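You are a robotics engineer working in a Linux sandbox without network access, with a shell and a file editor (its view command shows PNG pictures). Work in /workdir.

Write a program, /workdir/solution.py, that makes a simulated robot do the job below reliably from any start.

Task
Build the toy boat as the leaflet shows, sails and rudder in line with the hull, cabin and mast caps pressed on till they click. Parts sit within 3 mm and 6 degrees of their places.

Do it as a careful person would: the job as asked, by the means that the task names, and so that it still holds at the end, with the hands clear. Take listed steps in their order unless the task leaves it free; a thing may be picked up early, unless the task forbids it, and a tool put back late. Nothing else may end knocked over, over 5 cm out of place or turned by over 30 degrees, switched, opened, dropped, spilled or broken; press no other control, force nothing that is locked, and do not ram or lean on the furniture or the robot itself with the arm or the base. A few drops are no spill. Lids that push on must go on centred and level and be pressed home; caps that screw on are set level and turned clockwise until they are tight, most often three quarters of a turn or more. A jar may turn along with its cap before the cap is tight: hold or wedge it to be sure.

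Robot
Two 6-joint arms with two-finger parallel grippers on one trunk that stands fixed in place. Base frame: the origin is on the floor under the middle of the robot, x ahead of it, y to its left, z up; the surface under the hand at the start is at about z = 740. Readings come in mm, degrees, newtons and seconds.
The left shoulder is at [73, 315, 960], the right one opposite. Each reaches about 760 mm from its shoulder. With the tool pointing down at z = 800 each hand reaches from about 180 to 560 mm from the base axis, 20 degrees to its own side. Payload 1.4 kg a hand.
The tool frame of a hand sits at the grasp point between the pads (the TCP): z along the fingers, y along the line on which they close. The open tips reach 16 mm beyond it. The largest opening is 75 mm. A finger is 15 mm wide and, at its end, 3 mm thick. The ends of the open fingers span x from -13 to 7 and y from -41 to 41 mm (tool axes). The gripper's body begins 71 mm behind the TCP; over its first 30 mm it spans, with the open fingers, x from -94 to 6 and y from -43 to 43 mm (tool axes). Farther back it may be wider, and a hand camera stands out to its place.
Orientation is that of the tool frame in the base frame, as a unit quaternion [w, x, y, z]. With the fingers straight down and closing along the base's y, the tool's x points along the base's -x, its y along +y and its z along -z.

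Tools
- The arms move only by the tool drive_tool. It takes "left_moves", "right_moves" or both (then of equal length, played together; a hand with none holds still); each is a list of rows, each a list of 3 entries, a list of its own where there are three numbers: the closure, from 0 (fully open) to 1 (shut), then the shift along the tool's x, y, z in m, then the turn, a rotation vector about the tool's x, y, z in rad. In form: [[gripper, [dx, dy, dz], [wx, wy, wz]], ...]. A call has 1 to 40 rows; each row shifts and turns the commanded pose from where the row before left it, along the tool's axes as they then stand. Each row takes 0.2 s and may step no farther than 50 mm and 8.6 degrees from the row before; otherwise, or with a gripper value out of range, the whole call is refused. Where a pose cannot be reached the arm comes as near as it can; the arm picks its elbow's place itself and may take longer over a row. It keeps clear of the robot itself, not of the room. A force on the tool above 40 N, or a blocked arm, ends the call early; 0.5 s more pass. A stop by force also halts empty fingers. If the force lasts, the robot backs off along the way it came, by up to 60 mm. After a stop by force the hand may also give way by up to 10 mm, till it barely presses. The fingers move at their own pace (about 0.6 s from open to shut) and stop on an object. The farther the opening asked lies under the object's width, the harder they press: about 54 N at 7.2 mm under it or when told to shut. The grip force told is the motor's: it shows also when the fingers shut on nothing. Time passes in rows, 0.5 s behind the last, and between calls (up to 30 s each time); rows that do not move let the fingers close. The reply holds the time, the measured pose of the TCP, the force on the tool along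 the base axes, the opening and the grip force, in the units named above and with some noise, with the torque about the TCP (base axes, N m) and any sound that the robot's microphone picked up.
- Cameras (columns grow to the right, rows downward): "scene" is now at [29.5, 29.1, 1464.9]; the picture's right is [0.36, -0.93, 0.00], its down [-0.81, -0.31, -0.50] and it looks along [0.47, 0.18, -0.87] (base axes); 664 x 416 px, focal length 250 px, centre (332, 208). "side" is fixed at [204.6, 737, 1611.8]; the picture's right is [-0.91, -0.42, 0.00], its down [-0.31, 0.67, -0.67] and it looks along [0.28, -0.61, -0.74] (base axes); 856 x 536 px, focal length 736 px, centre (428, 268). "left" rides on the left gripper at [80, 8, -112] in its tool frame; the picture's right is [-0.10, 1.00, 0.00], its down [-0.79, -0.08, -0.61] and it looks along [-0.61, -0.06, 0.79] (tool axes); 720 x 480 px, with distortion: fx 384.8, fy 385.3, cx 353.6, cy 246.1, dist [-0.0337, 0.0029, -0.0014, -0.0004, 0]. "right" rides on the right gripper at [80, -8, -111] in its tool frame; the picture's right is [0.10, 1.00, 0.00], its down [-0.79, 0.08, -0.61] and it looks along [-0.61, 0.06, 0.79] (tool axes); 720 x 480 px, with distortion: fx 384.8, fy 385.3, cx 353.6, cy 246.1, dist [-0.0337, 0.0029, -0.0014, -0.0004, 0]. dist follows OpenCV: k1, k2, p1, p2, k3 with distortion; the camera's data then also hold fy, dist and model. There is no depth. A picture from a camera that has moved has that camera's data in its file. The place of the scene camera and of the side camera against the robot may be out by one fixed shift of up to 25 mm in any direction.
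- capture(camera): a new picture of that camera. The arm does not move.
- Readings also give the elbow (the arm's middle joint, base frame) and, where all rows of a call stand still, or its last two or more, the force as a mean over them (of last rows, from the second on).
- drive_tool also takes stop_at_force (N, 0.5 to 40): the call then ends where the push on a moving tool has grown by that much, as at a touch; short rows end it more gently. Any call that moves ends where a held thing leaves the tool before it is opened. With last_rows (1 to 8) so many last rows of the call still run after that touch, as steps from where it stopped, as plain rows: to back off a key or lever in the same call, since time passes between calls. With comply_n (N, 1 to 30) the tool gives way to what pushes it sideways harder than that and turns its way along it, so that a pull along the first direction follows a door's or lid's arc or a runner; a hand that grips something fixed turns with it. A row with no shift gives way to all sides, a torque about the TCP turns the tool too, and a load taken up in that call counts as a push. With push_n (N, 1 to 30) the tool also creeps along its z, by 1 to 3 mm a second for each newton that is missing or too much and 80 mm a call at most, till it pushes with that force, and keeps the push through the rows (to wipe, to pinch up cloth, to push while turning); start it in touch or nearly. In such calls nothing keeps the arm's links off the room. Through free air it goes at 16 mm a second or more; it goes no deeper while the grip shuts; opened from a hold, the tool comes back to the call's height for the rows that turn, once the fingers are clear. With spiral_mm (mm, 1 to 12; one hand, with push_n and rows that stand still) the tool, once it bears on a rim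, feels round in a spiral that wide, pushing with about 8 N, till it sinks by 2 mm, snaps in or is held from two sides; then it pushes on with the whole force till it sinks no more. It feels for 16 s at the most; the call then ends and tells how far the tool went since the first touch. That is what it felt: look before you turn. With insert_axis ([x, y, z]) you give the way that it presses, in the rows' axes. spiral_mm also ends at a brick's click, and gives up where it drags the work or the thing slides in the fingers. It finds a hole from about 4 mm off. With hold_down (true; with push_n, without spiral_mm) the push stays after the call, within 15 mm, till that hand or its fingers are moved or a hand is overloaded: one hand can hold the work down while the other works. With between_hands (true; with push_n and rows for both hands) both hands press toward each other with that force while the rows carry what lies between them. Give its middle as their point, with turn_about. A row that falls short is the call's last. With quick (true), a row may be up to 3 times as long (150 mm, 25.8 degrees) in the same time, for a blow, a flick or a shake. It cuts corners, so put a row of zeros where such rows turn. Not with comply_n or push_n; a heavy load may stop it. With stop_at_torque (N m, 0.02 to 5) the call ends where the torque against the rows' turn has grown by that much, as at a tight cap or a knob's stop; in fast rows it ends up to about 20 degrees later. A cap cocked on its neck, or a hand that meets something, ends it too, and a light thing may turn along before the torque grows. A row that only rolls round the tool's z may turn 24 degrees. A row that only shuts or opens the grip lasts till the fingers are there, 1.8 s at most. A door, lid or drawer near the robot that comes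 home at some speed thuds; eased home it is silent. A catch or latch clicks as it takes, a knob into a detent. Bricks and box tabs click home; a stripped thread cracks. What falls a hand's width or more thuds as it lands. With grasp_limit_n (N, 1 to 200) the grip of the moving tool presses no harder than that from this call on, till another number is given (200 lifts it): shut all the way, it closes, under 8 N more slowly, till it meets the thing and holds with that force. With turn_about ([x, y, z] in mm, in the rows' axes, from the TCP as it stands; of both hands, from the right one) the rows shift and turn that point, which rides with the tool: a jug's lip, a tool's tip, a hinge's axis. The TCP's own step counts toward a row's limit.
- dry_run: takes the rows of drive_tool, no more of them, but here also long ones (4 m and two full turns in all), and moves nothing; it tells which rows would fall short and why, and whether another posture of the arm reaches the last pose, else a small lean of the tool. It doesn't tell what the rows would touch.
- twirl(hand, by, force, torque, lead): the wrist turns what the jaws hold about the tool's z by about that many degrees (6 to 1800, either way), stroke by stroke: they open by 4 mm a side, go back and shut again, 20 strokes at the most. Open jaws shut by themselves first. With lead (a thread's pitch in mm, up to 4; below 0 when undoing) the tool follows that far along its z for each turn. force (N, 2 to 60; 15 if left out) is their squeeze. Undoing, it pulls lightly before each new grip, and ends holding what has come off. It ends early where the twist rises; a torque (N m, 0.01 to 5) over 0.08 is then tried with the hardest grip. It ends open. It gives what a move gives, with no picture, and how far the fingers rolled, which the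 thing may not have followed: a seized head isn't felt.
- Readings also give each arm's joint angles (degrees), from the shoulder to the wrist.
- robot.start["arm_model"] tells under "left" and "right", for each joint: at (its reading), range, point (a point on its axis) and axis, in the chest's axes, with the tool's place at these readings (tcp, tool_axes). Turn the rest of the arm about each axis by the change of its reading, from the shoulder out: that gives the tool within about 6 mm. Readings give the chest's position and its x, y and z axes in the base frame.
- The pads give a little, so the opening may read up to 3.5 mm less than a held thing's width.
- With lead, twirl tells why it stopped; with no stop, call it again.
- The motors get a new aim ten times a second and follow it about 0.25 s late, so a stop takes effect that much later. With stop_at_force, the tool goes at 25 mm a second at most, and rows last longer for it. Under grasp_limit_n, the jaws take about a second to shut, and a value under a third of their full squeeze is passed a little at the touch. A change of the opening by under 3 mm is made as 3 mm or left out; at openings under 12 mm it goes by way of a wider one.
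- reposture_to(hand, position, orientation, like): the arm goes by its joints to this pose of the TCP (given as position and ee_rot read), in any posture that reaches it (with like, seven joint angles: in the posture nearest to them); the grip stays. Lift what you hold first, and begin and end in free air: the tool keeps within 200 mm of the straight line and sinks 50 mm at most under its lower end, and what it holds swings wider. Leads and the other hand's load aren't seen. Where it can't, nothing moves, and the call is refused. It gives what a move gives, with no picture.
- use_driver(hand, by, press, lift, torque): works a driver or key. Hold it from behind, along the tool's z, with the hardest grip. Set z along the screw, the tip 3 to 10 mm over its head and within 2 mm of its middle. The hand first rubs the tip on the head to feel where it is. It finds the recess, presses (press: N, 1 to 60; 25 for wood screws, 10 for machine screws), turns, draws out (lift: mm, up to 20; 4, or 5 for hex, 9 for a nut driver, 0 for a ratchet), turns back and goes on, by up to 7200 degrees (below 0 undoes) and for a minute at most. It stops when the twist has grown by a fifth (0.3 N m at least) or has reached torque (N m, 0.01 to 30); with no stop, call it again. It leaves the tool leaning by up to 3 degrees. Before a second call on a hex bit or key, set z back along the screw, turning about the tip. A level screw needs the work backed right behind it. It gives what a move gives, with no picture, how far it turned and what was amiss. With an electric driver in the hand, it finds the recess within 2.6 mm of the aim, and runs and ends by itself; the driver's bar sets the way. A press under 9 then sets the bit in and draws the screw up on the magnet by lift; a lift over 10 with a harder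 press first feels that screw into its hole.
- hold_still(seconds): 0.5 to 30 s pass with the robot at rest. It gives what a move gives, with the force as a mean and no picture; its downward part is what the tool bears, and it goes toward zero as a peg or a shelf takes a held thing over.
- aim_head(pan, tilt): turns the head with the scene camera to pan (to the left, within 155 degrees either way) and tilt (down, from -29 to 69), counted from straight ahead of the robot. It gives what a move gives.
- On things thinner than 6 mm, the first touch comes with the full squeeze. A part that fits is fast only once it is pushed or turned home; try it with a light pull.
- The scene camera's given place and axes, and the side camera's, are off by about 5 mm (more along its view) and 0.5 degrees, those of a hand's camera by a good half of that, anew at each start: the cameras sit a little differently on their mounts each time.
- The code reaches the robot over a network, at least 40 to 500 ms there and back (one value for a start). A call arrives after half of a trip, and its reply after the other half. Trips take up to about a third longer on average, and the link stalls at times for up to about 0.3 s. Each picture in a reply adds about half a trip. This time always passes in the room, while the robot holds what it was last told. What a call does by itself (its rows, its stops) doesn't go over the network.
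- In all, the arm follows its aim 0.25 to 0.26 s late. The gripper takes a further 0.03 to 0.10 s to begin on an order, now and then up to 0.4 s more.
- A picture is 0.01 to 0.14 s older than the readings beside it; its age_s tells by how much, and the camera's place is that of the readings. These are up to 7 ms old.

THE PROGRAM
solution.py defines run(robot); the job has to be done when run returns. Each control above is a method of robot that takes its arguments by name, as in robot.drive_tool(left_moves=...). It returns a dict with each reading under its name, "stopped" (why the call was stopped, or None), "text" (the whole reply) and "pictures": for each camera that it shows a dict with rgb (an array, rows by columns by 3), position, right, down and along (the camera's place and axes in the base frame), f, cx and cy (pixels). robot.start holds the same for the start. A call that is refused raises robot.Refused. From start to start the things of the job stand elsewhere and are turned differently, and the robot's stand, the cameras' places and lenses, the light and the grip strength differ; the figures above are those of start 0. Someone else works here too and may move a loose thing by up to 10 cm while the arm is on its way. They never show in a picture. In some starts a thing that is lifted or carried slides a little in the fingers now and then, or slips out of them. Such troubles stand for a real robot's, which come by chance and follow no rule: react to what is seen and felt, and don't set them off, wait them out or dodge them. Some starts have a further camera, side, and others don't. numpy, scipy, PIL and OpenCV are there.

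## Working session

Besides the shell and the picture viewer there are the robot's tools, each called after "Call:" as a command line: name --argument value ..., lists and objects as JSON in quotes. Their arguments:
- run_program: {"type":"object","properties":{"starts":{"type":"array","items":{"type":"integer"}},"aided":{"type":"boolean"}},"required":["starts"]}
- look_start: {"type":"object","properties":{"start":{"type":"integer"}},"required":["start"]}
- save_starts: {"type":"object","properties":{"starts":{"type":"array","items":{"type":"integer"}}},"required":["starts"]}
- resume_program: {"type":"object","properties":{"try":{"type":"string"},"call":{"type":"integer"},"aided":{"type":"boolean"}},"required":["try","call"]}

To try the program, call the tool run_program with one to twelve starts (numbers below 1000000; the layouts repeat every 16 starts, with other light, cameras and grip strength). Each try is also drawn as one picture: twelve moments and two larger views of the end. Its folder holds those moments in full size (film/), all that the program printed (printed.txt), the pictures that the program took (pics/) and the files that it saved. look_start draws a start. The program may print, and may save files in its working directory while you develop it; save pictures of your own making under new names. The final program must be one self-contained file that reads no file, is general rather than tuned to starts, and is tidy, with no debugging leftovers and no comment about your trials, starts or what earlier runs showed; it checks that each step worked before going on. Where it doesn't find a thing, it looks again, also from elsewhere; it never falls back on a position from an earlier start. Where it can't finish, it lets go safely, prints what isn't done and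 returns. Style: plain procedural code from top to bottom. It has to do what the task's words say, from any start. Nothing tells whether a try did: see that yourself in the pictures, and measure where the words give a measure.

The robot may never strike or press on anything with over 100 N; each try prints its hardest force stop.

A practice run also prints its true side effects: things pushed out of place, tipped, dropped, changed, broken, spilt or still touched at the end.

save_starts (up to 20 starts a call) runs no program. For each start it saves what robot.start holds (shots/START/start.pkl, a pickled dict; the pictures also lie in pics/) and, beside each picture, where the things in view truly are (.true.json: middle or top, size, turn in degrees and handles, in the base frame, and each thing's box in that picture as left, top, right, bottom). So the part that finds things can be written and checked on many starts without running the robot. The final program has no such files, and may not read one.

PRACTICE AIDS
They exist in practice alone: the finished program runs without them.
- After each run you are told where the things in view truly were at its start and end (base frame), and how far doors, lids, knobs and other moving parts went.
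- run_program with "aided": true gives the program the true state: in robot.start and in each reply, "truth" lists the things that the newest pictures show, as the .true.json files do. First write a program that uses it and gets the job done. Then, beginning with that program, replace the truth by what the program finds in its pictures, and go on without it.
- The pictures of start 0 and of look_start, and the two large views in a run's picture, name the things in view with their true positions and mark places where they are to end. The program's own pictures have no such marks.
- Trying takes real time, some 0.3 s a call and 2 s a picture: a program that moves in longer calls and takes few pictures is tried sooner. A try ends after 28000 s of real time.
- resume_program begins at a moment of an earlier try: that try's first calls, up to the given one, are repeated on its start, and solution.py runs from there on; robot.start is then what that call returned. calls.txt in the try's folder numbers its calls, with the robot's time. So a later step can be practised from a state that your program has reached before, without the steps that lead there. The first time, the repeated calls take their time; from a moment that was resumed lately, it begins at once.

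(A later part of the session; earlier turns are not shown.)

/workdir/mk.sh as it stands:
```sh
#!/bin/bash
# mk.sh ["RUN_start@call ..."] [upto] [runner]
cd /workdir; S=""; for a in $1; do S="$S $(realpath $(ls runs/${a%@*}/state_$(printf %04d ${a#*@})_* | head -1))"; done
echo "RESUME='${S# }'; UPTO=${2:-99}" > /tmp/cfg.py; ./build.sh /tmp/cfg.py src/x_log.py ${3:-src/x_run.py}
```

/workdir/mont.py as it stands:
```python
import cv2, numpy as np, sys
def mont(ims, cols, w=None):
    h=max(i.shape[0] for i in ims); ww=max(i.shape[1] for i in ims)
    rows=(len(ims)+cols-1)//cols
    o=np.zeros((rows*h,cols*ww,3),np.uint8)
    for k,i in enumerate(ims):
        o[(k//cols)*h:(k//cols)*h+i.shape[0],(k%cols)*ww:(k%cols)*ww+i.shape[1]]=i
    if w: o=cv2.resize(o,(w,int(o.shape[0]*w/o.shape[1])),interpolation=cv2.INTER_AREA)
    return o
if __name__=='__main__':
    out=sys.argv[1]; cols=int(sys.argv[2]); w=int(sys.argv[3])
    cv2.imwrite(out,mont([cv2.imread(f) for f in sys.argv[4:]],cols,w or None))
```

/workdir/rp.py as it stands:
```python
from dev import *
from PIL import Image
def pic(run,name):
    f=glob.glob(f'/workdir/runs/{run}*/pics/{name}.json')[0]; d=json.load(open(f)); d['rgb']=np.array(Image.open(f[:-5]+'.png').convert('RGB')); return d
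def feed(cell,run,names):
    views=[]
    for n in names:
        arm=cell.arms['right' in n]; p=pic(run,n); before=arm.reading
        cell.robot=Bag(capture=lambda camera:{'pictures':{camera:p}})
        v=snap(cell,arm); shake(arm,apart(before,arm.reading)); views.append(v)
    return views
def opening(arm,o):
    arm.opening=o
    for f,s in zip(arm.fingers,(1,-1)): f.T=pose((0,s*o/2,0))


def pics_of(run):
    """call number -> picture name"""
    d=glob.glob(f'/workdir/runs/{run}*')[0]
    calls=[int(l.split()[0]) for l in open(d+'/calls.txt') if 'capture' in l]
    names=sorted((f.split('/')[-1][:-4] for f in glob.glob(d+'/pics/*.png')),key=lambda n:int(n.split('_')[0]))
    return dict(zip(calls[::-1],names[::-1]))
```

View /workdir/runs/051_start426/film.png

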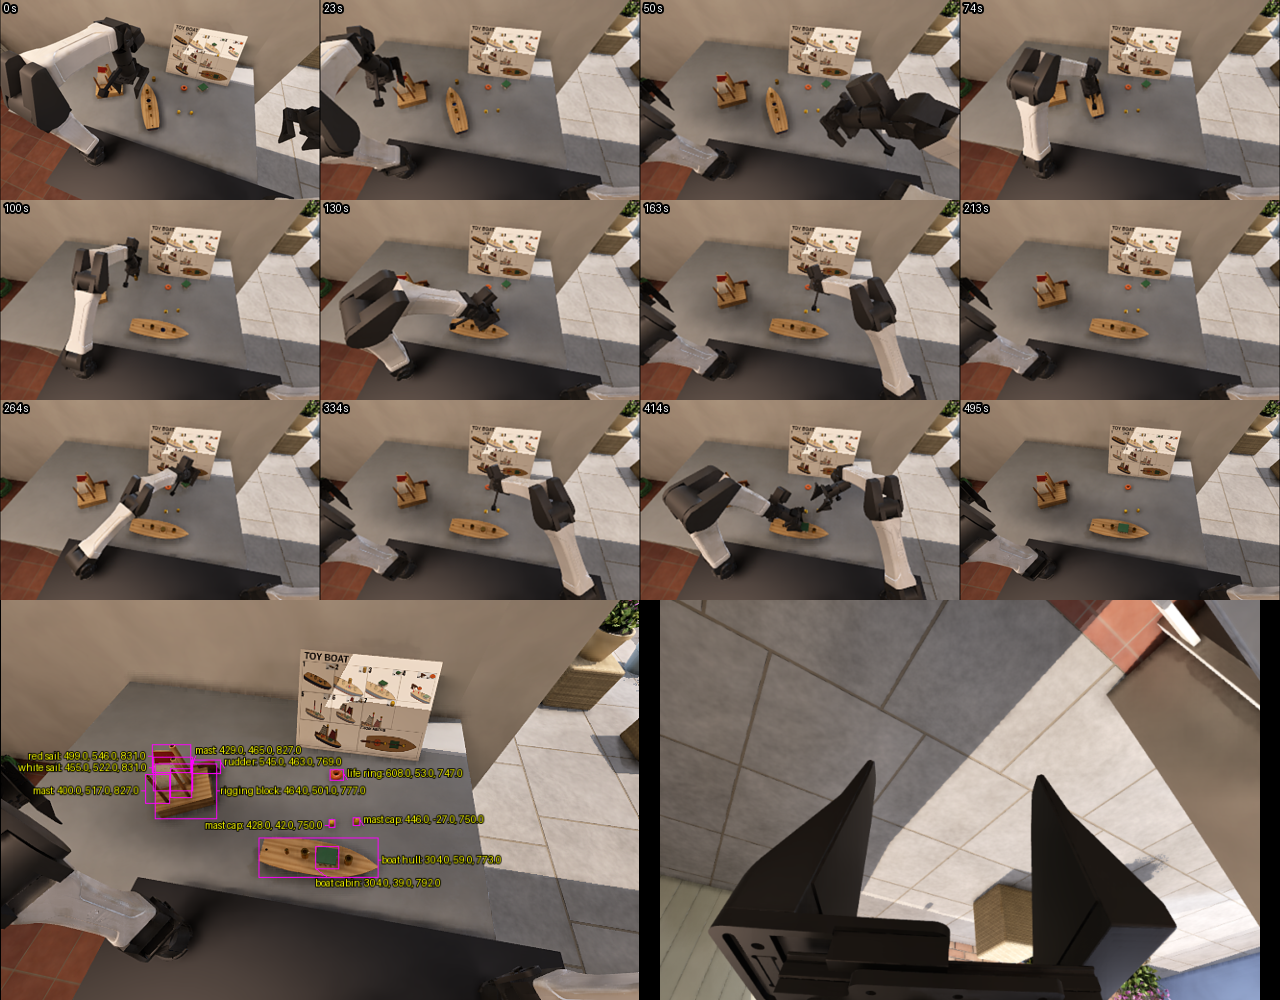

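View /workdir/runs/051_start414/film.png

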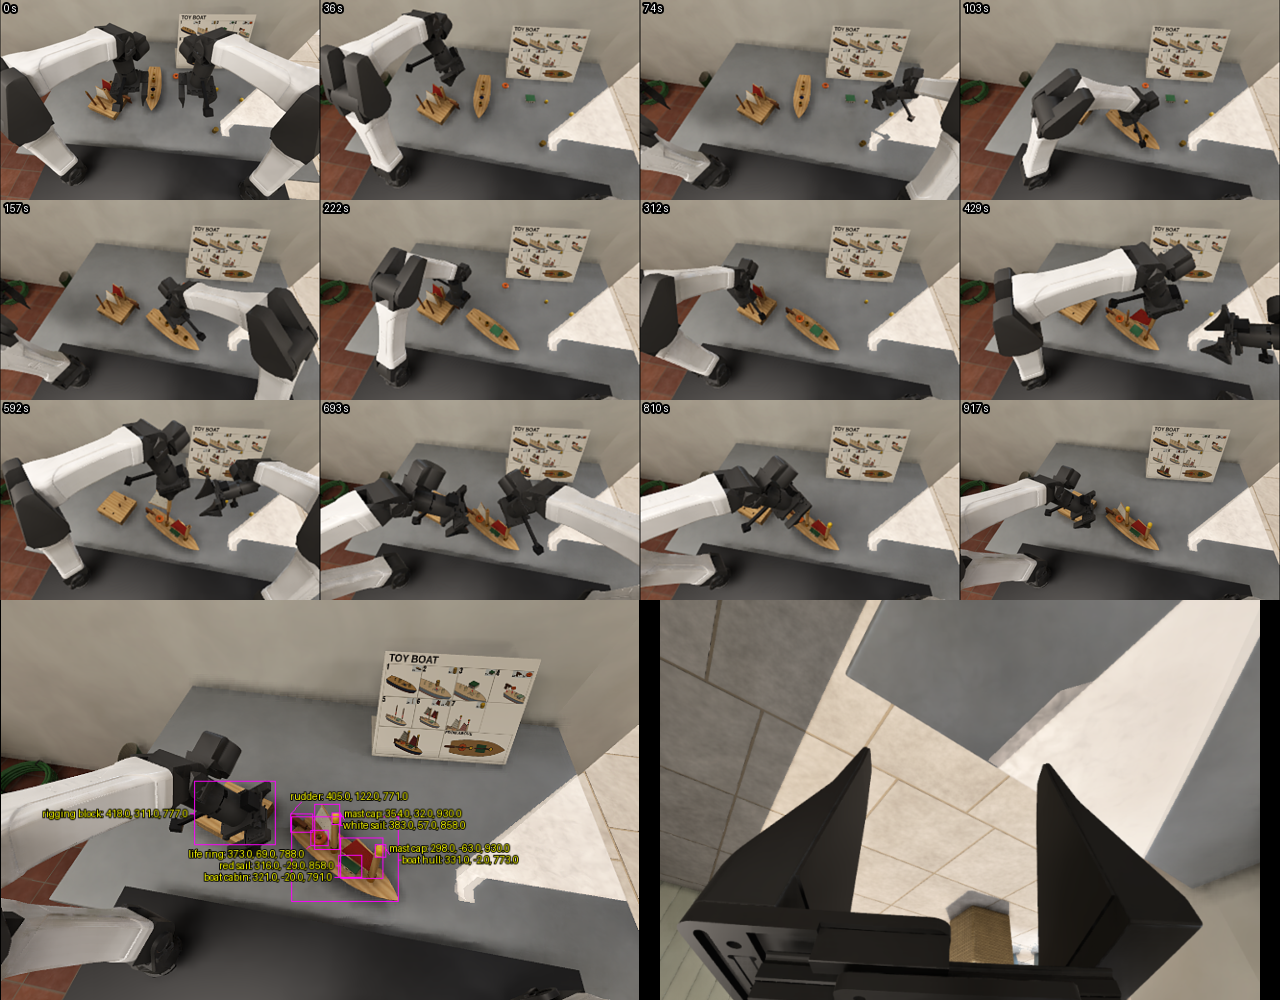

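```bash
cd /workdir && sed -n '/^def survey/,$p' src/f_look.py; head -c 1500 runs/051_start426/calls.txt; echo; cut -c1-110 runs/051_start426/calls.txt | sed -n '100,379p' | awk '{printf "%s ", $0; if (NR%4==0) print ""}' | cut -c1-260 | head -80
```

```text
def survey(cell):
    """Find all things of the job, and learn by them how far the arms' readings are out."""
    left, right = cell.arms
    for arm in cell.arms:
        arm.closure = 0.0
        travel(cell, arm, PARKED)
    for pan, tilt in ((10, 56), (28, 52), (-15, 58), (5, 46)):
        cell.robot.aim_head(pan=pan, tilt=tilt)
        view = snap_scene(cell)
        if all([thing.known or seek(cell, view, thing) for thing in (cell.block, cell.hull)]):
            break
    else:
        raise Trouble("the hull or the rigging block is not to be seen")
    marks = [cell.hull] + family(cell, cell.block)
    loose = [cell.cabin, cell.ring, cell.ballast] + cell.caps
    for arm, spots in ((left, [cell.block, cell.hull, cell.hull]), (right, [cell.hull] * 3)):
        for thing, swing, pitch in zip(spots, (0, 45, -45), (20, 5, 25)):
            spot = world(thing)[:3, 3] + 40 * UP
            go_look(cell, arm, spot, distances=(330, 400, 470, 560), lowest=985, heading=bearing(arm, spot) + swing, pitch=pitch)
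            view = sight_landmarks(cell, arm, marks)
            for part in loose if view else ():
                if not part.known:
                    seek(cell, view, part)
        travel(cell, arm, PARKED)


def bearing(arm, spot):
    return np.degrees(np.arctan2(*(spot - arm.stand[:3, 3])[1::-1]))


def pictures_of(cell, thing, spot):
    """Pictures of a spot from up to three sides, which stay valid when the arms move on."""
    views = []
    for eye, arm in zip(cell.eyes, look_round(cell, spot, distances=size_of(thing) + np.array([200, 250, 320]))):
        view, memory = snap(cell, arm), remember()
        marks = [t for t in (cell.hull, cell.block) if t.known and t is not thing and t.parent is None]
        if marks and support(match(cell, [view], marks), marks)[1] < 0.6:
            recall(memory)
        view.arms = [frame(world(body), None, body.shape, body.name) for body in in_sight(cell, view) if body not in cell.things]
        eye.T, view.eye = world(arm.eye), loosen(eye, 3, 0.4)
        views.append(view)
    return views


def traces(cell, view, paints, points):
    """For each paint, how well each of these points in space goes with a picture; middling where that can't show it."""
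    h, w = view.rgb.shape[:2]
    depth, expected, _ = cast(view, in_sight(cell, view), to_plane(view, grid(range(0, h, 2), range(0, w, 2))[:, ::-1] + 0.5))
    depth, expected = (a.reshape(h // 2, -1).repeat(2, 0).repeat(2, 1) for a in (np.minimum(depth, 9999), expected))
    tone = tones(cv2.GaussianBlur(view.rgb, (0, 0), 0.8))
    picture = Bag(maps={"tone": tone, "plain": np.minimum(unlike(tone, expected), unlike(tone, PAINT["table"]))})
    pixels = project(view, points)
    shown = inside(view, pixels) & (sample(depth.astype(np.float32), pixels) > apply(inv(world(view.eye)), points)[:, 2] - 4)
    return np.array([np.where(shown, sample(cv2.dilate(likeness(picture, k), np.ones((3, 3))), pixels), 0.35) for k in paints])


def attitudes(cell, views, thing, spot):
    """Poses near a spot, in any attitude, at which a thing's colours agree with all the pictures."""
    skins = [(PAINT[s.paint], skin([s], size_of(thing) / 9)) for s in thing.shape if s.paint != "dark"]
    paints, kinds = np.unique(np.concatenate([np.full(len(p), k) for k, p in skins]), return_inverse=True)
    points = 0.9 * (np.vstack([p for _, p in skins]) - middle(thing))
    corner, size = np.r_[spot[:2] - 165, TABLE], np.array([111, 111, 40])
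    cells = corner + 3 * grid(*map(range, size))
    fitness = np.exp(np.mean([np.log(traces(cell, view, paints, cells) + 0.04) for view in views], 0))
    chance = np.random.default_rng(0)

    def score(T):
        index = np.round((apply(T, points) - corner) / 3).astype(int)
        within = ((index >= 0) & (index < size)).all(-1)
        return (fitness[kinds, np.ravel_multi_index(np.moveaxis(index, -1, 0), size, mode="clip")] * within).mean(-1)

    weights = fitness.max(0) ** 10
    T = pose(cells[chance.choice(len(cells), 20000, p=weights / weights.sum())], Rotation.random(20000, chance).as_matrix())
    T = T @ pose(-chance.choice(points, len(T)))
    T = T[np.argsort(-score(T))[:300]]
    for stride in np.geomspace(1, 0.1, 30):
        moves = chance.normal(0, stride, (len(T), 10, 6)) * np.repeat([size_of(thing) / 9, 20], 3) * (np.arange(10) > 0)[:, None]
        tries = T[:, None] @ twist(moves)
        T = tries[np.arange(len(T)), score(tries).argmax(1)]
    best = []
    for one in T[np.argsort(-score(T))]:
        axes = slice(0 if thing.period == 360 else 2, 3)
        if len(best) < 10 and all(np.abs((one - two)[:3, axes]).max() > 0.4 or np.abs(one - two).max() > 15 for two in best):
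            best.append(one)
    return np.array(best) @ pose(-middle(thing))


def locate(cell, thing, spot):
    """Find a thing near a spot from several sides: resting on the table, or else leaning or lying on something."""
    views, bodies = pictures_of(cell, thing, spot), family(cell, thing)

    def merit():
        lines = fit([(view, bodies, in_sight(cell, view)) for view in views], (14, 10, 6, 4, 2))
        good, share = support(lines, [thing])
        note("look", views, lines, bodies)
        return share * good ** 0.3 * (good >= 20 and share > 0.7 and not belied_once(lines, thing) and has_room(cell, thing))

    for view in views:
        memory = remember()
        if seek(cell, view, thing, spot[:2] + [[-130], [130]], thing.rests) and merit():
            return True
        recall(memory)
    thing.known, best = False, (0, remember())
    for T in attitudes(cell, views, thing, spot) if len(views) > 1 and thing not in (cell.hull, cell.block) else ():
        memory = remember()
        thing.T, thing.known = T, True
        loosen(thing, 4, 6, pose(middle(thing), T[:3, :3].T))
        best = max(best, (merit(), remember()), key=lambda entry: entry[0])
        note("attitude", apply(thing.T, middle(thing)), tilt_of(thing.T), yaw_of(thing.T), "%.2f" % best[0])
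        recall(memory)
    recall(best[1])
    for body in bodies:
        body.known = best[0] > 0
    return thing.known


def search(cell, thing):
    """Look for a thing where it was last, then over the whole table, and then at the hull and the block."""
    last = apply(thing.T, middle(thing))
    spots = [(560, -330), (340, -330), (600, -50), (360, -20), (600, 200), (340, 200), (520, 500)]
    spots = [last[:2]] * bool(thing.T[2, 3]) + sorted(spots, key=lambda p: np.linalg.norm(p - last[:2]))
    for number, spot in enumerate(np.c_[spots, np.full(len(spots), TABLE + 30)]):
        for arm in sorted(cell.arms, key=lambda a: np.linalg.norm(spot - a.stand[:3, 3])):
            travel(cell, other(cell, arm), PARKED)
            if go_look(cell, arm, spot, distances=(330, 400, 470, 560), lowest=985, heading=bearing(arm, spot), pitch=0):
                if seek(cell, snap(cell, arm), thing, rests=thing.rests) and locate(cell, thing, apply(thing.T, middle(thing))):
                    return
        if number == 0 and locate(cell, thing, spot):
            return
    for base, x in ((cell.hull, -110), (cell.hull, 80), (cell.block, 0)):
        if base.known and locate(cell, thing, apply(world(base), (x, 0, 30))):
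            return
    raise Trouble(f"the {thing.name} is not to be seen")
1 0.2 s dry_run
2 3.4 s drive_tool
3 3.5 s dry_run
4 6.7 s drive_tool
5 8.0 s aim_head
6 8.1 s capture
7 17.5 s dry_run
8 17.6 s dry_run
9 19.9 s drive_tool
10 20.0 s capture
11 22.4 s dry_run
12 22.6 s dry_run
13 25.6 s drive_tool
14 25.6 s capture
15 27.8 s dry_run
16 27.9 s dry_run
17 31.9 s drive_tool
18 32.0 s capture
19 32.6 s dry_run
20 37.2 s drive_tool
21 37.4 s dry_run
22 37.5 s dry_run
23 43.5 s drive_tool
24 43.6 s capture
25 44.7 s dry_run
26 44.8 s dry_run
27 46.0 s drive_tool
28 46.1 s capture
29 46.9 s dry_run
30 47.0 s dry_run
31 49.9 s drive_tool
32 50.0 s capture
33 50.8 s dry_run
34 55.9 s drive_tool
35 56.9 s dry_run
36 60.9 s drive_tool
37 61.0 s capture
38 63.9 s dry_run
39 65.5 s drive_tool
40 65.6 s capture
41 68.6 s dry_run
42 69.8 s drive_tool
43 69.8 s capture
44 71.0 s drive_tool
45 71.1 s capture
46 72.0 s drive_tool
47 72.8 s drive_tool
48 73.9 s drive_tool
49 74.9 s drive_tool
50 76.9 s drive_tool
51 77.7 s drive_tool
52 77.8 s capture
53 78.2 s dry_run
54 83.4 s drive_tool
55 83.5 s capture
56 84.6 s drive_tool
57 86.2 s drive_tool
58 87.2 s drive_tool
59 88.4 s drive_tool
60 88.5 s capture
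61 89.6 s dry_run
62 93.9 s drive_tool
63 94.0 s capture
64 95.1 s drive_tool
65 95.1 s capture
66 96.0 s drive_tool
67 97.0 s drive_tool
68 98.0 s drive_tool
69 100.0 s drive_tool
70 100.8 s drive_tool
71 100.8 s capture
72 101.0 s dry_run
73 104.7 s drive_tool
74 105.2 s dry_run
75 105.3 s dry_run
76 109.7 s drive_tool
77 109.8 s capture
78 109.9 s captur
100 129.9 s dry_run 101 133.7 s drive_tool 102 133.7 s capture 103 134.8 s drive_tool 
104 135.7 s drive_tool 105 135.8 s capture 106 137.8 s dry_run 107 145.0 s drive_tool 
108 145.2 s dry_run 109 145.3 s dry_run 110 149.7 s drive_tool 111 149.8 s capture 
112 151.6 s dry_run 113 151.7 s dry_run 114 154.3 s drive_tool 115 154.3 s capture 
116 154.6 s dry_run 117 154.7 s dry_run 118 157.3 s drive_tool 119 157.4 s capture 
120 157.7 s dry_run 121 157.8 s dry_run 122 161.6 s drive_tool 123 161.7 s capture 
124 163.5 s dry_run 125 169.5 s drive_tool 126 169.6 s dry_run 127 176.4 s drive_tool 
128 176.5 s capture 129 177.5 s drive_tool 130 178.3 s drive_tool 131 179.1 s drive_tool 
132 179.2 s capture 133 181.1 s dry_run 134 188.3 s drive_tool 135 188.5 s dry_run 
136 188.6 s dry_run 137 192.9 s drive_tool 138 193.0 s capture 139 194.8 s dry_run 
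140 194.9 s dry_run 141 197.5 s drive_tool 142 197.6 s capture 143 197.8 s dry_run 
144 197.9 s dry_run 145 200.6 s drive_tool 146 200.7 s capture 147 201.0 s dry_run 
148 201.1 s dry_run 149 204.9 s drive_tool 150 204.9 s capture 151 206.6 s dry_run 
152 212.6 s drive_tool 153 212.7 s dry_run 154 219.5 s drive_tool 155 219.5 s capture 
156 220.8 s drive_tool 157 221.6 s drive_tool 158 222.4 s drive_tool 159 222.5 s capture 
160 224.3 s dry_run 161 231.5 s drive_tool 162 231.7 s dry_run 163 231.8 s dry_run 
164 236.4 s drive_tool 165 236.4 s capture 166 238.1 s dry_run 167 238.2 s dry_run 
168 240.8 s drive_tool 169 240.9 s capture 170 241.1 s dry_run 171 241.2 s dry_run 
172 243.8 s drive_tool 173 243.9 s capture 174 244.2 s dry_run 175 244.3 s dry_run 
176 248.1 s drive_tool 177 248.2 s capture 178 249.9 s dry_run 179 255.9 s drive_tool 
180 256.1 s dry_run 181 262.9 s drive_tool 182 262.9 s capture 183 264.0 s drive_tool 
184 264.8 s drive_tool 185 265.6 s drive_tool 186 265.7 s capture 187 267.5 s dry_run 
188 274.7 s drive_tool 189 274.9 s dry_run 190 275.0 s dry_run 191 279.6 s drive_tool 
192 279.6 s capture 193 281.2 s dry_run 194 281.4 s dry_run 195 283.9 s drive_tool 
196 284.0 s capture 197 284.2 s dry_run 198 284.3 s dry_run 199 286.3 s drive_tool 
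200 286.4 s capture 201 286.7 s dry_run 202 286.8 s dry_run 203 290.6 s drive_tool 
204 290.7 s capture 205 292.3 s dry_run 206 298.3 s drive_tool 207 298.4 s dry_run 
208 305.2 s drive_tool 209 305.2 s capture 210 306.3 s drive_tool 211 307.1 s drive_tool 
212 308.0 s drive_tool 213 308.1 s capture 214 309.8 s dry_run 215 317.0 s drive_tool 
216 317.2 s dry_run 217 317.4 s dry_run 218 321.8 s drive_tool 219 321.9 s capture 
220 323.6 s dry_run 221 323.7 s dry_run 222 326.3 s drive_tool 223 326.4 s capture 
224 326.6 s dry_run 225 326.7 s dry_run 226 329.4 s drive_tool 227 329.5 s capture 
228 329.8 s dry_run 229 329.9 s dry_run 230 333.7 s drive_tool 231 333.8 s capture 
232 335.2 s dry_run 233 341.2 s drive_tool 234 341.4 s dry_run 235 348.1 s drive_tool 
236 348.2 s capture 237 349.3 s drive_tool 238 350.1 s drive_tool 239 350.9 s drive_tool 
240 351.0 s capture 241 351.9 s drive_tool 242 352.7 s drive_tool 243 354.1 s drive_tool 
244 355.6 s drive_tool 245 357.6 s drive_tool 246 358.4 s drive_tool 247 359.4 s drive_tool 
248 360.2 s drive_tool 249 360.2 s capture 250 360.5 s dry_run 251 365.1 s drive_tool 
252 365.6 s dry_run 253 365.7 s dry_run 254 372.9 s drive_tool 255 373.0 s capture 
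256 373.1 s capture 257 374.8 s drive_tool 258 376.6 s drive_tool 259 376.6 s capture 
260 376.8 s capture 261 378.2 s drive_tool 262 380.0 s drive_tool 263 380.1 s capture 
264 380.2 s capture 265 382.2 s drive_tool 266 382.3 s capture 267 382.4 s capture 
268 383.9 s drive_tool 269 385.7 s drive_tool 270 385.8 s capture 271 385.9 s capture 
272 387.3 s drive_tool 273 389.1 s drive_tool 274 389.2 s capture 275 389.3 s capture 
276 391.5 s drive_tool 277 391.6 s capture 278 391.7 s capture 279 393.1 s drive_tool 
280 394.9 s drive_tool 281 395.0 s capture 282 395.1 s capture 283 396.6 s drive_tool 
284 398.4 s drive_tool 285 398.5 s capture 286 398.6 s capture 287 400.1 s drive_tool 
288 401.9 s drive_tool 289 402.0 s capture 290 402.1 s capture 291 404.4 s drive_tool 
292 404.4 s capture 293 404.6 s capture 294 407.5 s drive_tool 295 409.3 s drive_tool 
296 409.4 s capture 297 409.5 s capture 298 410.9 s drive_tool 299 412.7 s drive_tool 
300 412.8 s capture 301 412.9 s capture 302 414.3 s drive_tool 303 416.1 s drive_tool 
304 416.2 s capture 305 416.3 s capture 306 418.8 s drive_tool 307 418.9 s capture 
308 419.0 s capture 309 420.4 s drive_tool 310 422.2 s drive_tool 311 422.3 s capture 
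312 422.4 s capture 313 423.8 s drive_tool 314 425.6 s drive_tool 315 425.7 s capture 
316 425.9 s capture 317 427.3 s drive_tool 318 429.1 s drive_tool 319 429.1 s capture 
320 429.3 s capture 321 430.7 s drive_tool 322 432.5 s drive_tool 323 432.6 s capture 
324 432.7 s capture 325 434.2 s drive_tool 326 435.9 s drive_tool 327 436.0 s capture 
328 436.1 s capture 329 438.4 s drive_tool 330 438.4 s capture 331 438.6 s capture 
332 441.6 s drive_tool 333 443.4 s drive_tool 334 443.4 s capture 335 443.6 s capture 
336 445.0 s drive_tool 337 446.8 s drive_tool 338 446.9 s capture 339 447.0 s capture 
340 448.4 s drive_tool 341 450.2 s drive_tool 342 450.3 s capture 343 450.4 s capture 
344 451.8 s drive_tool 345 453.6 s drive_tool 346 453.9 s capture 347 454.0 s capture 
348 455.4 s drive_tool 349 457.2 s drive_tool 350 457.3 s capture 351 457.4 s capture 
352 459.7 s drive_tool 353 459.7 s capture 354 459.9 s capture 355 461.4 s drive_tool 
356 463.1 s drive_tool 357 463.2 s capture 358 463.4 s capture 359 464.8 s drive_tool 
360 466.6 s drive_tool 361 466.6 s capture 362 466.8 s capture 363 468.2 s drive_tool 
364 470.1 s drive_tool 365 470.1 s capture 366 470.3 s capture 367 471.7 s drive_tool 
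368 473.5 s drive_tool 369 473.6 s capture 370 473.7 s capture 371 475.3 s drive_tool 
372 476.4 s drive_tool 373 479.1 s drive_tool 374 480.1 s drive_tool 375 481.5 s drive_tool 
376 481.6 s dry_run 377 487.8 s drive_tool 378 487.9 s dry_run 379 495.1 s drive_tool 
```

```bash
cd /workdir && cat src/x_log.py src/x_run.py sl.sh show.py seen.py; ./mk.sh
```

```text
import pickle, time, os, sys
np.set_printoptions(precision=1,suppress=True,linewidth=200)
LOG=open('log.txt','w'); T0=time.time(); COUNT=[0,0]; CELL=[None]
def P(*a): print(f'[{COUNT[1]} {time.time()-T0:.0f}]',*a,file=LOG,flush=True)
def draw(v,lines,s=1):
    im=np.ascontiguousarray(np.clip(v.rgb[:,:,::-1]*125,0,255).astype(np.uint8))
    im=cv2.resize(im,None,fx=2,fy=2,interpolation=cv2.INTER_CUBIC)
    for o in lines:
        if o.view is not v: continue
        for k,q in enumerate(project(v,apply(world(o.body),o.point))):
            good=abs(o.miss[k])<1.2 and o.sure[k]>.12
            cv2.circle(im,tuple(np.round(((q+.5)*2-.5)*16).astype(int)),20,(0,255,0) if good else (255,0,255),-1,cv2.LINE_AA,4)
    return im[::-1,::-1] if v.rgb.shape[1]==720 else im
def note(kind,*a):
    if kind=='look':
        views,lines,bodies=a; COUNT[0]+=1; txt=[]
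        for i,v in enumerate(views):
            cv2.imwrite(f'v{COUNT[0]:03d}_{i}.jpg',draw(v,lines))
            mine=[o for o in lines if o.view is v]
            txt.append(' '.join('%s %d/%.2f'%(b.name.replace(' ','_'),*support(mine,[b])) for b in bodies if any(o.body is b for o in mine)))
        P(f'look v{COUNT[0]:03d}',' || '.join(txt))
    elif kind=='seek':
        t,score,good,share,v,lines=a
        if share>.5: P('seek',t.name,'%.2f %d %.2f'%(score,good,share),t.T[:3,3],round(yaw_of(t.T)))
    elif kind=='travel':
        arm,goal,way=a
        if np.abs(goal-arm.q).max()>2.5: P('travel',arm.name,len(way),goal,arm.q-goal)
    elif kind=='in hand':
        thing,arm,mm=a
        if mm>1: P('in hand',apply(NIP@thing.T,arm.way.nip),np.round(np.degrees(np.arctan2(*-thing.T[[0,2],2])),1),np.round(np.degrees(np.arcsin(thing.T[1,2])),1))
    elif kind=='TROUBLE':
        P('TROUBLE',a[0]); print('TROUBLE',COUNT[1],a[0]); save_state(a[1],'trouble')
    else: P(kind,*[np.round(x,1) if isinstance(x,(float,np.floating)) else x for x in a])
class Spy:
    def __init__(s,robot): s.robot=robot; s.start=robot.start; s.Refused=robot.Refused; s.truth={}
    def __getattr__(s,name):
        f=getattr(s.robot,name)
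        def call(**k):
            r=f(**k); COUNT[1]+=1
            for t in r.get('truth',[]):
                c=np.array(t['centre']); old=s.truth.setdefault(t['name'],[])
                if t['name'] not in ('leaflet',) and all(np.linalg.norm(c-o)>(12 if t['name']!='mast' else 6) for o in old):
                    if len(old) and not any(a.held and a.held.name.split()[-1] in t['name'] for a in CELL[0].arms): P('  truth',t['name'],c,t['yaw'],t['tilt'])
                    old.append(c)
            extra=[l for l in r.get('text','').split('\n') if not l.startswith(('left_','right_','left joints','right joints','chest','head','time_s','stops so far','every row')) and l.strip()]
            if extra and name!='capture': P('  says',' / '.join(extra)[:330])
            return r
        return call
def save_state(cell,tag):
    robot=cell.robot; cell.robot=None
    pickle.dump((plain(cell),),open(f'state_{COUNT[1]:04d}_{tag}.pkl','wb')); cell.robot=robot; P('== state',tag)
def plain(cell):
    seen={}; out=[]
    def enc(x):
        if isinstance(x,Bag):
            if id(x) not in seen:
                seen[id(x)]=len(out); d={}; out.append(d); d.update({k:enc(v) for k,v in x.__dict__.items()})
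            return ('@bag',seen[id(x)])
        if isinstance(x,list): return [enc(v) for v in x]
        if isinstance(x,tuple): return tuple(enc(v) for v in x)
        return x
    return enc([cell,BELIEF]),out,COUNT[1]
def load_state(path,robot):
    root,out,n=pickle.load(open(path,'rb'))[0]; bags=[Bag() for _ in out]
    def dec(x):
        if isinstance(x,tuple) and len(x)==2 and isinstance(x[0],str) and x[0]=='@bag': return bags[x[1]]
        if isinstance(x,list): return [dec(v) for v in x]
        if isinstance(x,tuple): return tuple(dec(v) for v in x)
        return x
    for b,d in zip(bags,out): b.__dict__.update({k:dec(v) for k,v in d.items()})
    cell,belief=dec(root); BELIEF.__dict__.update(belief.__dict__); cell.robot=robot; COUNT[1]=n
    return cell
def report(cell):
    for t in cell.things: T=world(t); P('  ',t.name,t.known,T[:3,3],round(yaw_of(T),1),round(tilt_of(T),1),doubt(t))
    for a in cell.arms: P('  ',a.name,untwist(inv(a.stand)@a.base.T),np.array([rotvec(f.T)@x for f,x in zip(a.slacks,a.axes)]),untwist(inv(a.mount)@a.eye.T),doubt(a.tool,cell.hull))
def upgraded(robot):
    new=make_cell(Bag(start=pickle.load(open('/workdir/shots/0/start.pkl','rb')))); nsteps=leaflet(new)
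    cell=load_state(RESUME,robot); by={}
    for t in new.things: by.setdefault(t.name,t)
    for a in cell.things: b=by[a.name]; a.holds,a.rests,a.shape,a.lift,a.makeshifts=b.holds,b.rests,b.shape,b.lift,b.makeshifts; a.__dict__.setdefault('fast',root_of(a) is cell.hull)
    if not hasattr(cell,'eyes'): cell.eyes=[loosen(frame(pose()),0,0) for _ in range(3)]
    for k,v in new.__dict__.items(): cell.__dict__.setdefault(k,v)
    for a in cell.steps:
        b=min((s for s in nsteps if s.part.name==a.part.name),key=lambda s:np.abs(s.seat.T-a.seat.T).max())
        a.__dict__.update({k:v for k,v in b.__dict__.items() if k not in('part','seat','mast','fast')}); a.seat.T=b.seat.T
    for a in cell.arms:
        if a.held: a.way=min(a.held.holds,key=lambda w:np.linalg.norm(w.nip-a.way.nip)+abs(w.width-a.way.width))
    return cell
def nearest_state(robot):
    def miss(p):
        cell=load_state(p,None); return sum(np.linalg.norm(a.reading[:3,3]-robot.start[a.name+'_position']) for a in cell.arms)
    best=min(RESUME.split(),key=miss); print('state',best,round(miss(best),1)); BELIEF.frames=[]; BELIEF.cover=np.zeros((0,0)); return best
def run(robot):
    global RESUME
    if RESUME: RESUME=nearest_state(robot)
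    robot=Spy(robot)
    cell=upgraded(robot) if RESUME else make_cell(robot)
    CELL[0]=cell
    if not RESUME:
        cell.steps=leaflet(cell); cell.stage=0
    else:
        back_off(cell)
        if cell.stage>2: cell.stage=2+next((i for i,s in enumerate(cell.steps) if not s.part.fast),len(cell.steps))
    steps=cell.steps; first=cell.stage
    tasks=[('survey',survey),('moor',moor)]+[(st.part.name.split()[-1],fit_part,st) for st in steps]+[('review',review),('park',park)]
    try:
        while cell.stage-first<UPTO and cell.stage<len(tasks):
            name,*task=tasks[cell.stage]; persist(cell,*task); cell.stage+=1; save_state(cell,name)
        print('DONE',cell.stage,COUNT[1])
    except Trouble as t:
        print('FAILED',name,t); P('FAILED',name,t)
        for task in (empty_hands,park): persist(cell,task,tries=2)
    finally: report(cell)
#!/bin/bash
# short log
grep -v "seek \|^\[[0-9 ]*\]    \| off \|pressed\|look v\|attitude\|== state trouble" /workdir/runs/$1*/log.txt | cut -c1-160 | sed -n "${2:-1},${3:-60}p"
import sys,cv2,numpy as np
# show.py run cols name[:x0,y0,x1,y1] ...
from mont import mont
import glob
d=sorted(glob.glob('/workdir/runs/'+sys.argv[1]+'*'))[-1]; cols=int(sys.argv[2]); ims=[]
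W=1560//cols
for a in sys.argv[3:]:
    n,*b=a.split(':'); im=cv2.imread(f'{d}/{n}.jpg') if n[0]=='v' else cv2.imread(glob.glob(f'{d}/{n}*')[0])
    if b: x0,y0,x1,y1=map(int,b[0].split(',')); im=im[y0:y1,x0:x1]
    k=min(W/im.shape[1],W*.75/im.shape[0]); im=cv2.resize(im,None,fx=k,fy=k,interpolation=cv2.INTER_AREA if k<1 else cv2.INTER_CUBIC)
    cv2.putText(im,n,(5,18),0,.6,(0,255,255),2); ims.append(im)
cv2.imwrite('/workdir/view/a.png',mont(ims,cols))
import sys,glob,cv2
from rp import pics_of
from mont import mont
ims=[]
for a in sys.argv[2:]:
    run,call=a.split(':'); m=pics_of(run); c=max(k for k in m if k<=int(call))
    im=cv2.imread(glob.glob(f'/workdir/runs/{run}*/pics/{m[c]}.png')[0])
    if 'scene' not in m[c]: im=im[::-1,::-1].copy()
    W=1560//int(sys.argv[1]); im=cv2.resize(im,(W,W*2//3),interpolation=cv2.INTER_AREA); cv2.putText(im,f'{run[4:]} {c}',(5,18),0,.6,(0,255,255),2); ims.append(im)
cv2.imwrite('/workdir/view/a.png',mont(ims,int(sys.argv[1])))
```

Call:
run_program --starts '[426,414]' --aided true

```text
start 426: the program ran to its end; ended at 711 s after 619 calls; force stops 0; side effects: none; picture: runs/052_start426/film.png
truly, at the start (base frame, mm): boat hull middle [410.0, 215.0, 773.0], turned 28.0 degrees; ballast weight middle [610.0, 259.0, 756.0], turned 40.0 degrees; life ring middle [608.0, 53.0, 747.0], turned 141.0 degrees; rudder middle [545.0, 463.0, 769.0], turned 119.0 degrees; mast middle [400.0, 517.0, 827.0], turned -61.0 degrees; white sail middle [455.0, 522.0, 831.0], turned -61.0 degrees; mast middle [429.0, 465.0, 827.0], turned -61.0 degrees; red sail middle [499.0, 546.0, 831.0], turned -61.0 degrees; boat cabin middle [647.0, -60.0, 751.0], turned -38.0 degrees; mast cap middle [428.0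, 42.0, 750.0], turned -128.0 degrees; mast cap middle [446.0, -27.0, 750.0], turned 62.0 degrees; rigging block middle [464.0, 501.0, 777.0], turned -61.0 degrees
truly, at the end (base frame, mm): boat hull middle [303.0, 61.0, 773.0], turned -90.0 degrees; ballast weight middle [303.0, 41.0, 779.0], turned -37.0 degrees; life ring middle [303.0, 142.0, 788.0], turned 107.0 degrees; rudder middle [303.0, 206.0, 771.0], turned -90.0 degrees; mast middle [303.0, 98.0, 855.0], turned -116.0 degrees; white sail middle [304.0, 140.0, 858.0], turned -92.0 degrees; mast middle [301.0, -11.0, 855.0], turned -143.0 degrees; red sail middle [301.0, 30.0, 858.0], turned -90.0 degrees; boat cabin middle [303.0, 41.0, 791.0], turned 90.0 degrees; mast cap middle [300.0, -8.0, 930.0], turned -98.0 degrees; mast cap middle [302.0, 101.0, 930.0], turned 107.0 degrees; rigging block middle [464.0, 501.0, 777.0], turned -61.0 degrees
TROUBLE 103 the cabin is not where it was
DONE 14 619

start 414: the program ran to its end; ended at 759 s after 661 calls; force stops 0; side effects: none; picture: runs/052_start414/film.png
truly, at the start (base frame, mm): boat hull middle [531.0, 83.0, 773.0], turned -177.0 degrees; ballast weight middle [312.0, -247.0, 756.0], turned 102.0 degrees; life ring middle [645.0, -45.0, 747.0], turned -90.0 degrees; rudder middle [444.0, 225.0, 769.0], turned 71.0 degrees; mast middle [387.0, 369.0, 827.0], turned -109.0 degrees; white sail middle [428.0, 331.0, 831.0], turned -109.0 degrees; mast middle [368.0, 312.0, 827.0], turned -109.0 degrees; red sail middle [475.0, 315.0, 831.0], turned -109.0 degrees; boat cabin middle [569.0, -193.0, 751.0], turned 97.0 degrees; mast cap middle [565.0, -284.0, 750.0], turned -19.0 degrees; mast cap middle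 [507.0, -414.0, 750.0], turned -151.0 degrees; rigging block middle [418.0, 311.0, 777.0], turned -109.0 degrees
truly, at the end (base frame, mm): boat hull middle [333.0, -3.0, 773.0], turned -120.0 degrees; ballast weight middle [324.0, -20.0, 779.0], turned 55.0 degrees; life ring middle [375.0, 69.0, 788.0], turned -63.0 degrees; rudder middle [407.0, 122.0, 771.0], turned -121.0 degrees; mast middle [353.0, 29.0, 855.0], turned 172.0 degrees; white sail middle [374.0, 65.0, 858.0], turned -120.0 degrees; mast middle [297.0, -65.0, 855.0], turned 118.0 degrees; red sail middle [318.0, -29.0, 858.0], turned -121.0 degrees; boat cabin middle [323.0, -20.0, 791.0], turned 60.0 degrees; mast cap middle [299.0, -63.0, 930.0], turned 8.0 degrees; mast cap middle [355.0, 32.0, 930.0], turned -89.0 degrees; rigging block middle [418.0, 311.0, 777.0], turned -109.0 degrees
DONE 14 661
```

```bash
cd /workdir && sed -n '/== state ballast/,/== state cabin/p' runs/052_start426/log.txt | cut -c1-200 | head -90; python seen.py 4 051_start426:105 051_start426:128 051_start426:132 051_start426:240 051_start426:249 051_start426:255 051_start426:256 051_start426:266 051_start426:267 051_start426:277 051_start426:278 051_start426:370
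```

```text
[94 146] == state ballast
[94 146] plan cabin left 4.3 [ 78.9  -0.  161.8] 89.6 [ 0.  0. 11.]
[99 150] look v022 cabin 177/0.93
[103 152] look v023 cabin 60/0.36
[103 152] look v024 cabin 82/0.47
[103 154] TROUBLE the cabin is not where it was
[103 154] == state trouble
[109 162] seek cabin 0.74 70 0.96 [658.7 -57.  740. ] 142
[109 162] seek cabin 0.62 35 0.57 [664.8 -56.  740. ] 53
[109 162] seek cabin 0.62 64 0.88 [659.4 -56.8 740. ] 147
[109 163] seek cabin 0.21 14 0.56 [710.2 104.6 761.8] 3
[113 166] look v025 
[117 168] look v026 rigging_block 64/0.97 mast 64/1.00 mast 60/1.00 red_sail 14/0.93 white_sail 43/0.70 rudder 5/0.83
[121 171] look v027 
[121 171] seek cabin 0.64 145 0.95 [656.3 -57.7 740. ] 142
[121 172] seek cabin 0.57 151 0.96 [656.2 -57.7 740. ] 143
[121 172] look v028 cabin 149/0.96 || cabin 133/0.96 || cabin 132/0.98
[121 172] plan cabin right 4.6 [ 78.9  -0.  161.8] -90.4 [ 0.  0. 11.]
[124 175] look v029 cabin 194/0.96
[126 176] look v030 cabin 191/0.97
[128 177] at grip cabin [-1.4  1.  -0.  -0.  -0.   0.2]
[129 178] gripped 43.1 43
[131 180] look v031 cabin 129/0.72
[131 180] in hand [-3.1 -0.4 -2.7] 48.8 0.2
[138 194] look v032 cabin 152/0.87 hull 274/0.93 ballast 14/0.82 || cabin 88/0.97 hull 267/0.99 ballast 13/0.76
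[138 194] in hand [-2.7 -0.4 -1.5] 51.4 0.5
[138 194] off [3.9 1.5] 22.2 3.6 -0.3 False [0.8 0.2 0.2]
[142 199] look v033 cabin 104/0.86 hull 237/0.88 || cabin 65/0.84 hull 259/0.97
[142 199] off [-1.8  0.4] 3.0 0.2 0.5 False [0.6 0.2 0.2]
[146 203] look v034 cabin 103/0.85 hull 209/0.80 || cabin 57/0.78 hull 253/0.96
[146 203] off [-0.7 -1. ] 3.2 0.2 0.2 False [0.6 0.2 0.2]
[150 207] look v035 cabin 127/0.86 hull 237/0.86 || cabin 57/0.88 hull 258/0.98
[150 207] off [-0.5 -0.6] 3.8 0.2 0.2 False [0.5 0.2 0.2]
[154 211] look v036 cabin 127/0.86 hull 213/0.77 || cabin 65/0.96 hull 256/0.97
[154 211] off [ 0.3 -0.5] 4.2 0.2 0.2 False [0.5 0.2 0.2]
[157 216] look v037 cabin 76/0.85 hull 231/0.82 || cabin 52/0.83 hull 268/0.98
[157 216] off [-2.   0.6] -4.1 0.2 0.3 False [0.5 0.2 0.2]
[161 221] look v038 cabin 104/0.86 hull 225/0.77 || cabin 66/0.91 hull 266/0.99
[161 221] off [ 1.8 -1.7] 1.4 0.7 -0.2 False [0.5 0.2 0.2]
[165 225] look v039 cabin 129/0.87 hull 226/0.82 || cabin 65/0.93 hull 255/0.97
[165 225] off [0.2 0.1] 4.7 0.2 -0.1 False [0.5 0.2 0.2]
[168 229] look v040 cabin 77/0.87 hull 245/0.87 || cabin 64/0.83 hull 265/0.98
[168 229] off [-1.8  1.9] -0.4 0.7 0.1 True [0.7 0.2 0.2]
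[172 234] look v041 cabin 133/0.90 hull 215/0.76 || cabin 63/0.95 hull 258/0.97
[172 234] off [ 0.3 -0.4] 3.7 0.2 0.1 False [0.6 0.2 0.2]
[176 238] look v042 cabin 128/0.86 hull 210/0.77 || cabin 69/0.97 hull 255/0.97
[176 238] off [0.2 0.3] 4.9 0.2 0.0 False [0.5 0.2 0.2]
[179 242] look v043 cabin 71/0.77 hull 231/0.77 || cabin 61/0.97 hull 269/0.99
[179 242] off [-1.7  0.9] -4.1 0.6 0.2 False [0.5 0.2 0.2]
[180 244] pressed [-0.   0.   0.3  1.3  0.6 -0. ] [-1.   0.3 -0.1] [-0.  -0.1 -0. ] 1.4 [ 0.6 -0.8  6. ] None
[181 245] pressed [-0.2  0.2  0.3  2.9  1.1 -0.2] [-0.5 -0.1 -0.7] [ 0.1 -0.1 -0.1] 0.7 [-1.  -1.5  7.6] None
[182 246] pressed [-0.3  0.3  0.3  4.5  1.6 -0.2] [-0.6 -0.6 -1.2] [0.1 0.  0. ] 0.2 [-1.1 -1.3  9.3] None
[183 247] pressed [-0.3  0.5  0.4  5.9  2.2 -0.3] [-0.1 -2.  -1.9] [-0.2  0.4  0.2] -0.4 [-0.7  0.5  9.1] None
[184 248] pressed [-0.1  0.7  0.6  6.6  2.9 -0.1] [-0.9 -2.5 -2.9] [-0.1  0.4  0.2] -1.5 [-0.2 -1.6 14.1] None
[185 249] pressed [-0.   1.1  0.6  7.4  3.4  0. ] [-2.3 -2.4 -3.7] [-0.1  0.3  0.1] -2.2 [-0.5 -0.7 16.3] None
[186 251]   says heard: snap
[186 251] pressed [-0.   1.5  0.4  8.6  4.   0.1] [-3.4 -2.6 -5.7] [-0.4  0.6  0.5] -4.3 [-5.9 -8.  22.8] None
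[187 252] pressed [-0.   1.   0.3  5.6  2.6  0. ] [-2.1 -0.8 -3.3] [-0.5  0.   0. ] -1.8 [-2.2 -3.4 12.2] None
[188 253] pressed [-0.   0.6  0.2  3.3  1.6  0. ] [-1.7  0.1 -2.1] [-0.5  0.  -0. ] -0.7 [-2.1 -6.9 10.3] None
[189 255] pressed [-0.   0.4  0.1  2.   0.9  0. ] [-1.4  0.3 -1.5] [-0.3 -0.2 -0.2] -0.1 [-0.7 -2.1  5.8] None
[190 256] pressed [-0.   0.2  0.1  1.2  0.6  0. ] [-1.5  0.6 -1.5] [-0.5 -0.2 -0.2] -0.1 [-0.8 -3.4  5. ] None
[191 257] pressed [-0.   0.1  0.   0.7  0.3  0. ] [-1.3  0.6 -1.1] [-0.2 -0.5 -0.2] 0.4 [ 0.8 -0.4  3.3] None
[192 258] pressed [-0.   0.1  0.   0.4  0.2  0. ] [-1.3  0.9 -0.8] [-0.4 -0.4 -0.2] 0.6 [-1.6 -2.8  1. ] None
[196 261] look v044 hull 296/0.99 cabin 142/0.97 || hull 276/0.97 cabin 76/0.94
[196 261] seen on cabin hull 218.5 0.96
[196 261] result cabin [-0.   0.1] 0.1 0.5 0.1 True
[196 262] == state cabin
```

View /workdir/view/a.png

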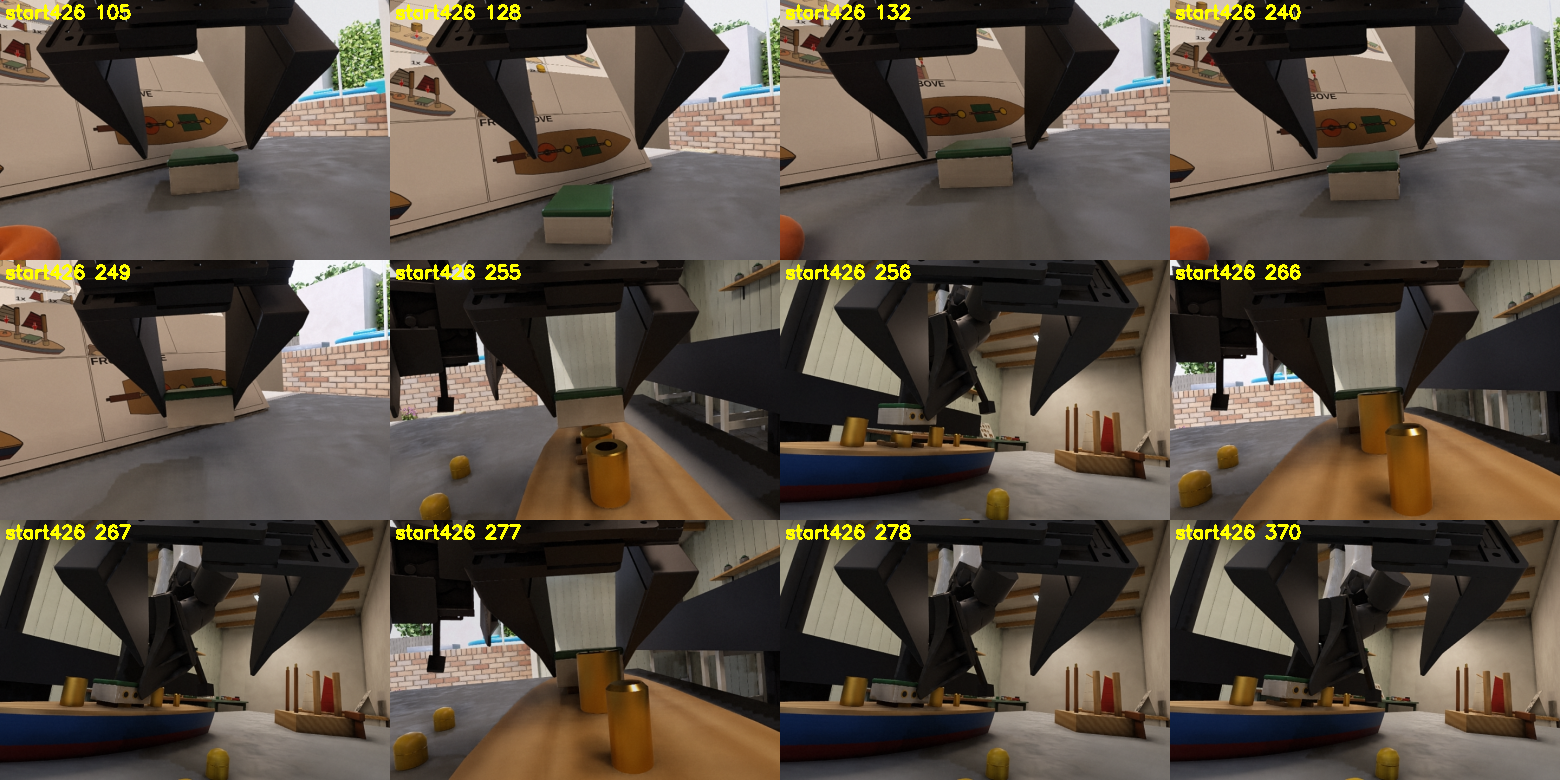

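```bash
cd /workdir && python show.py 052_start426 3 v022_0:300,400,1200,960 v023_0:400,400,1000,800 v024_0:400,400,1000,800 v030_0:400,400,1000,800 v034_0:400,300,1000,800 v034_1:100,400,800,900
```

```text
(no output)
```

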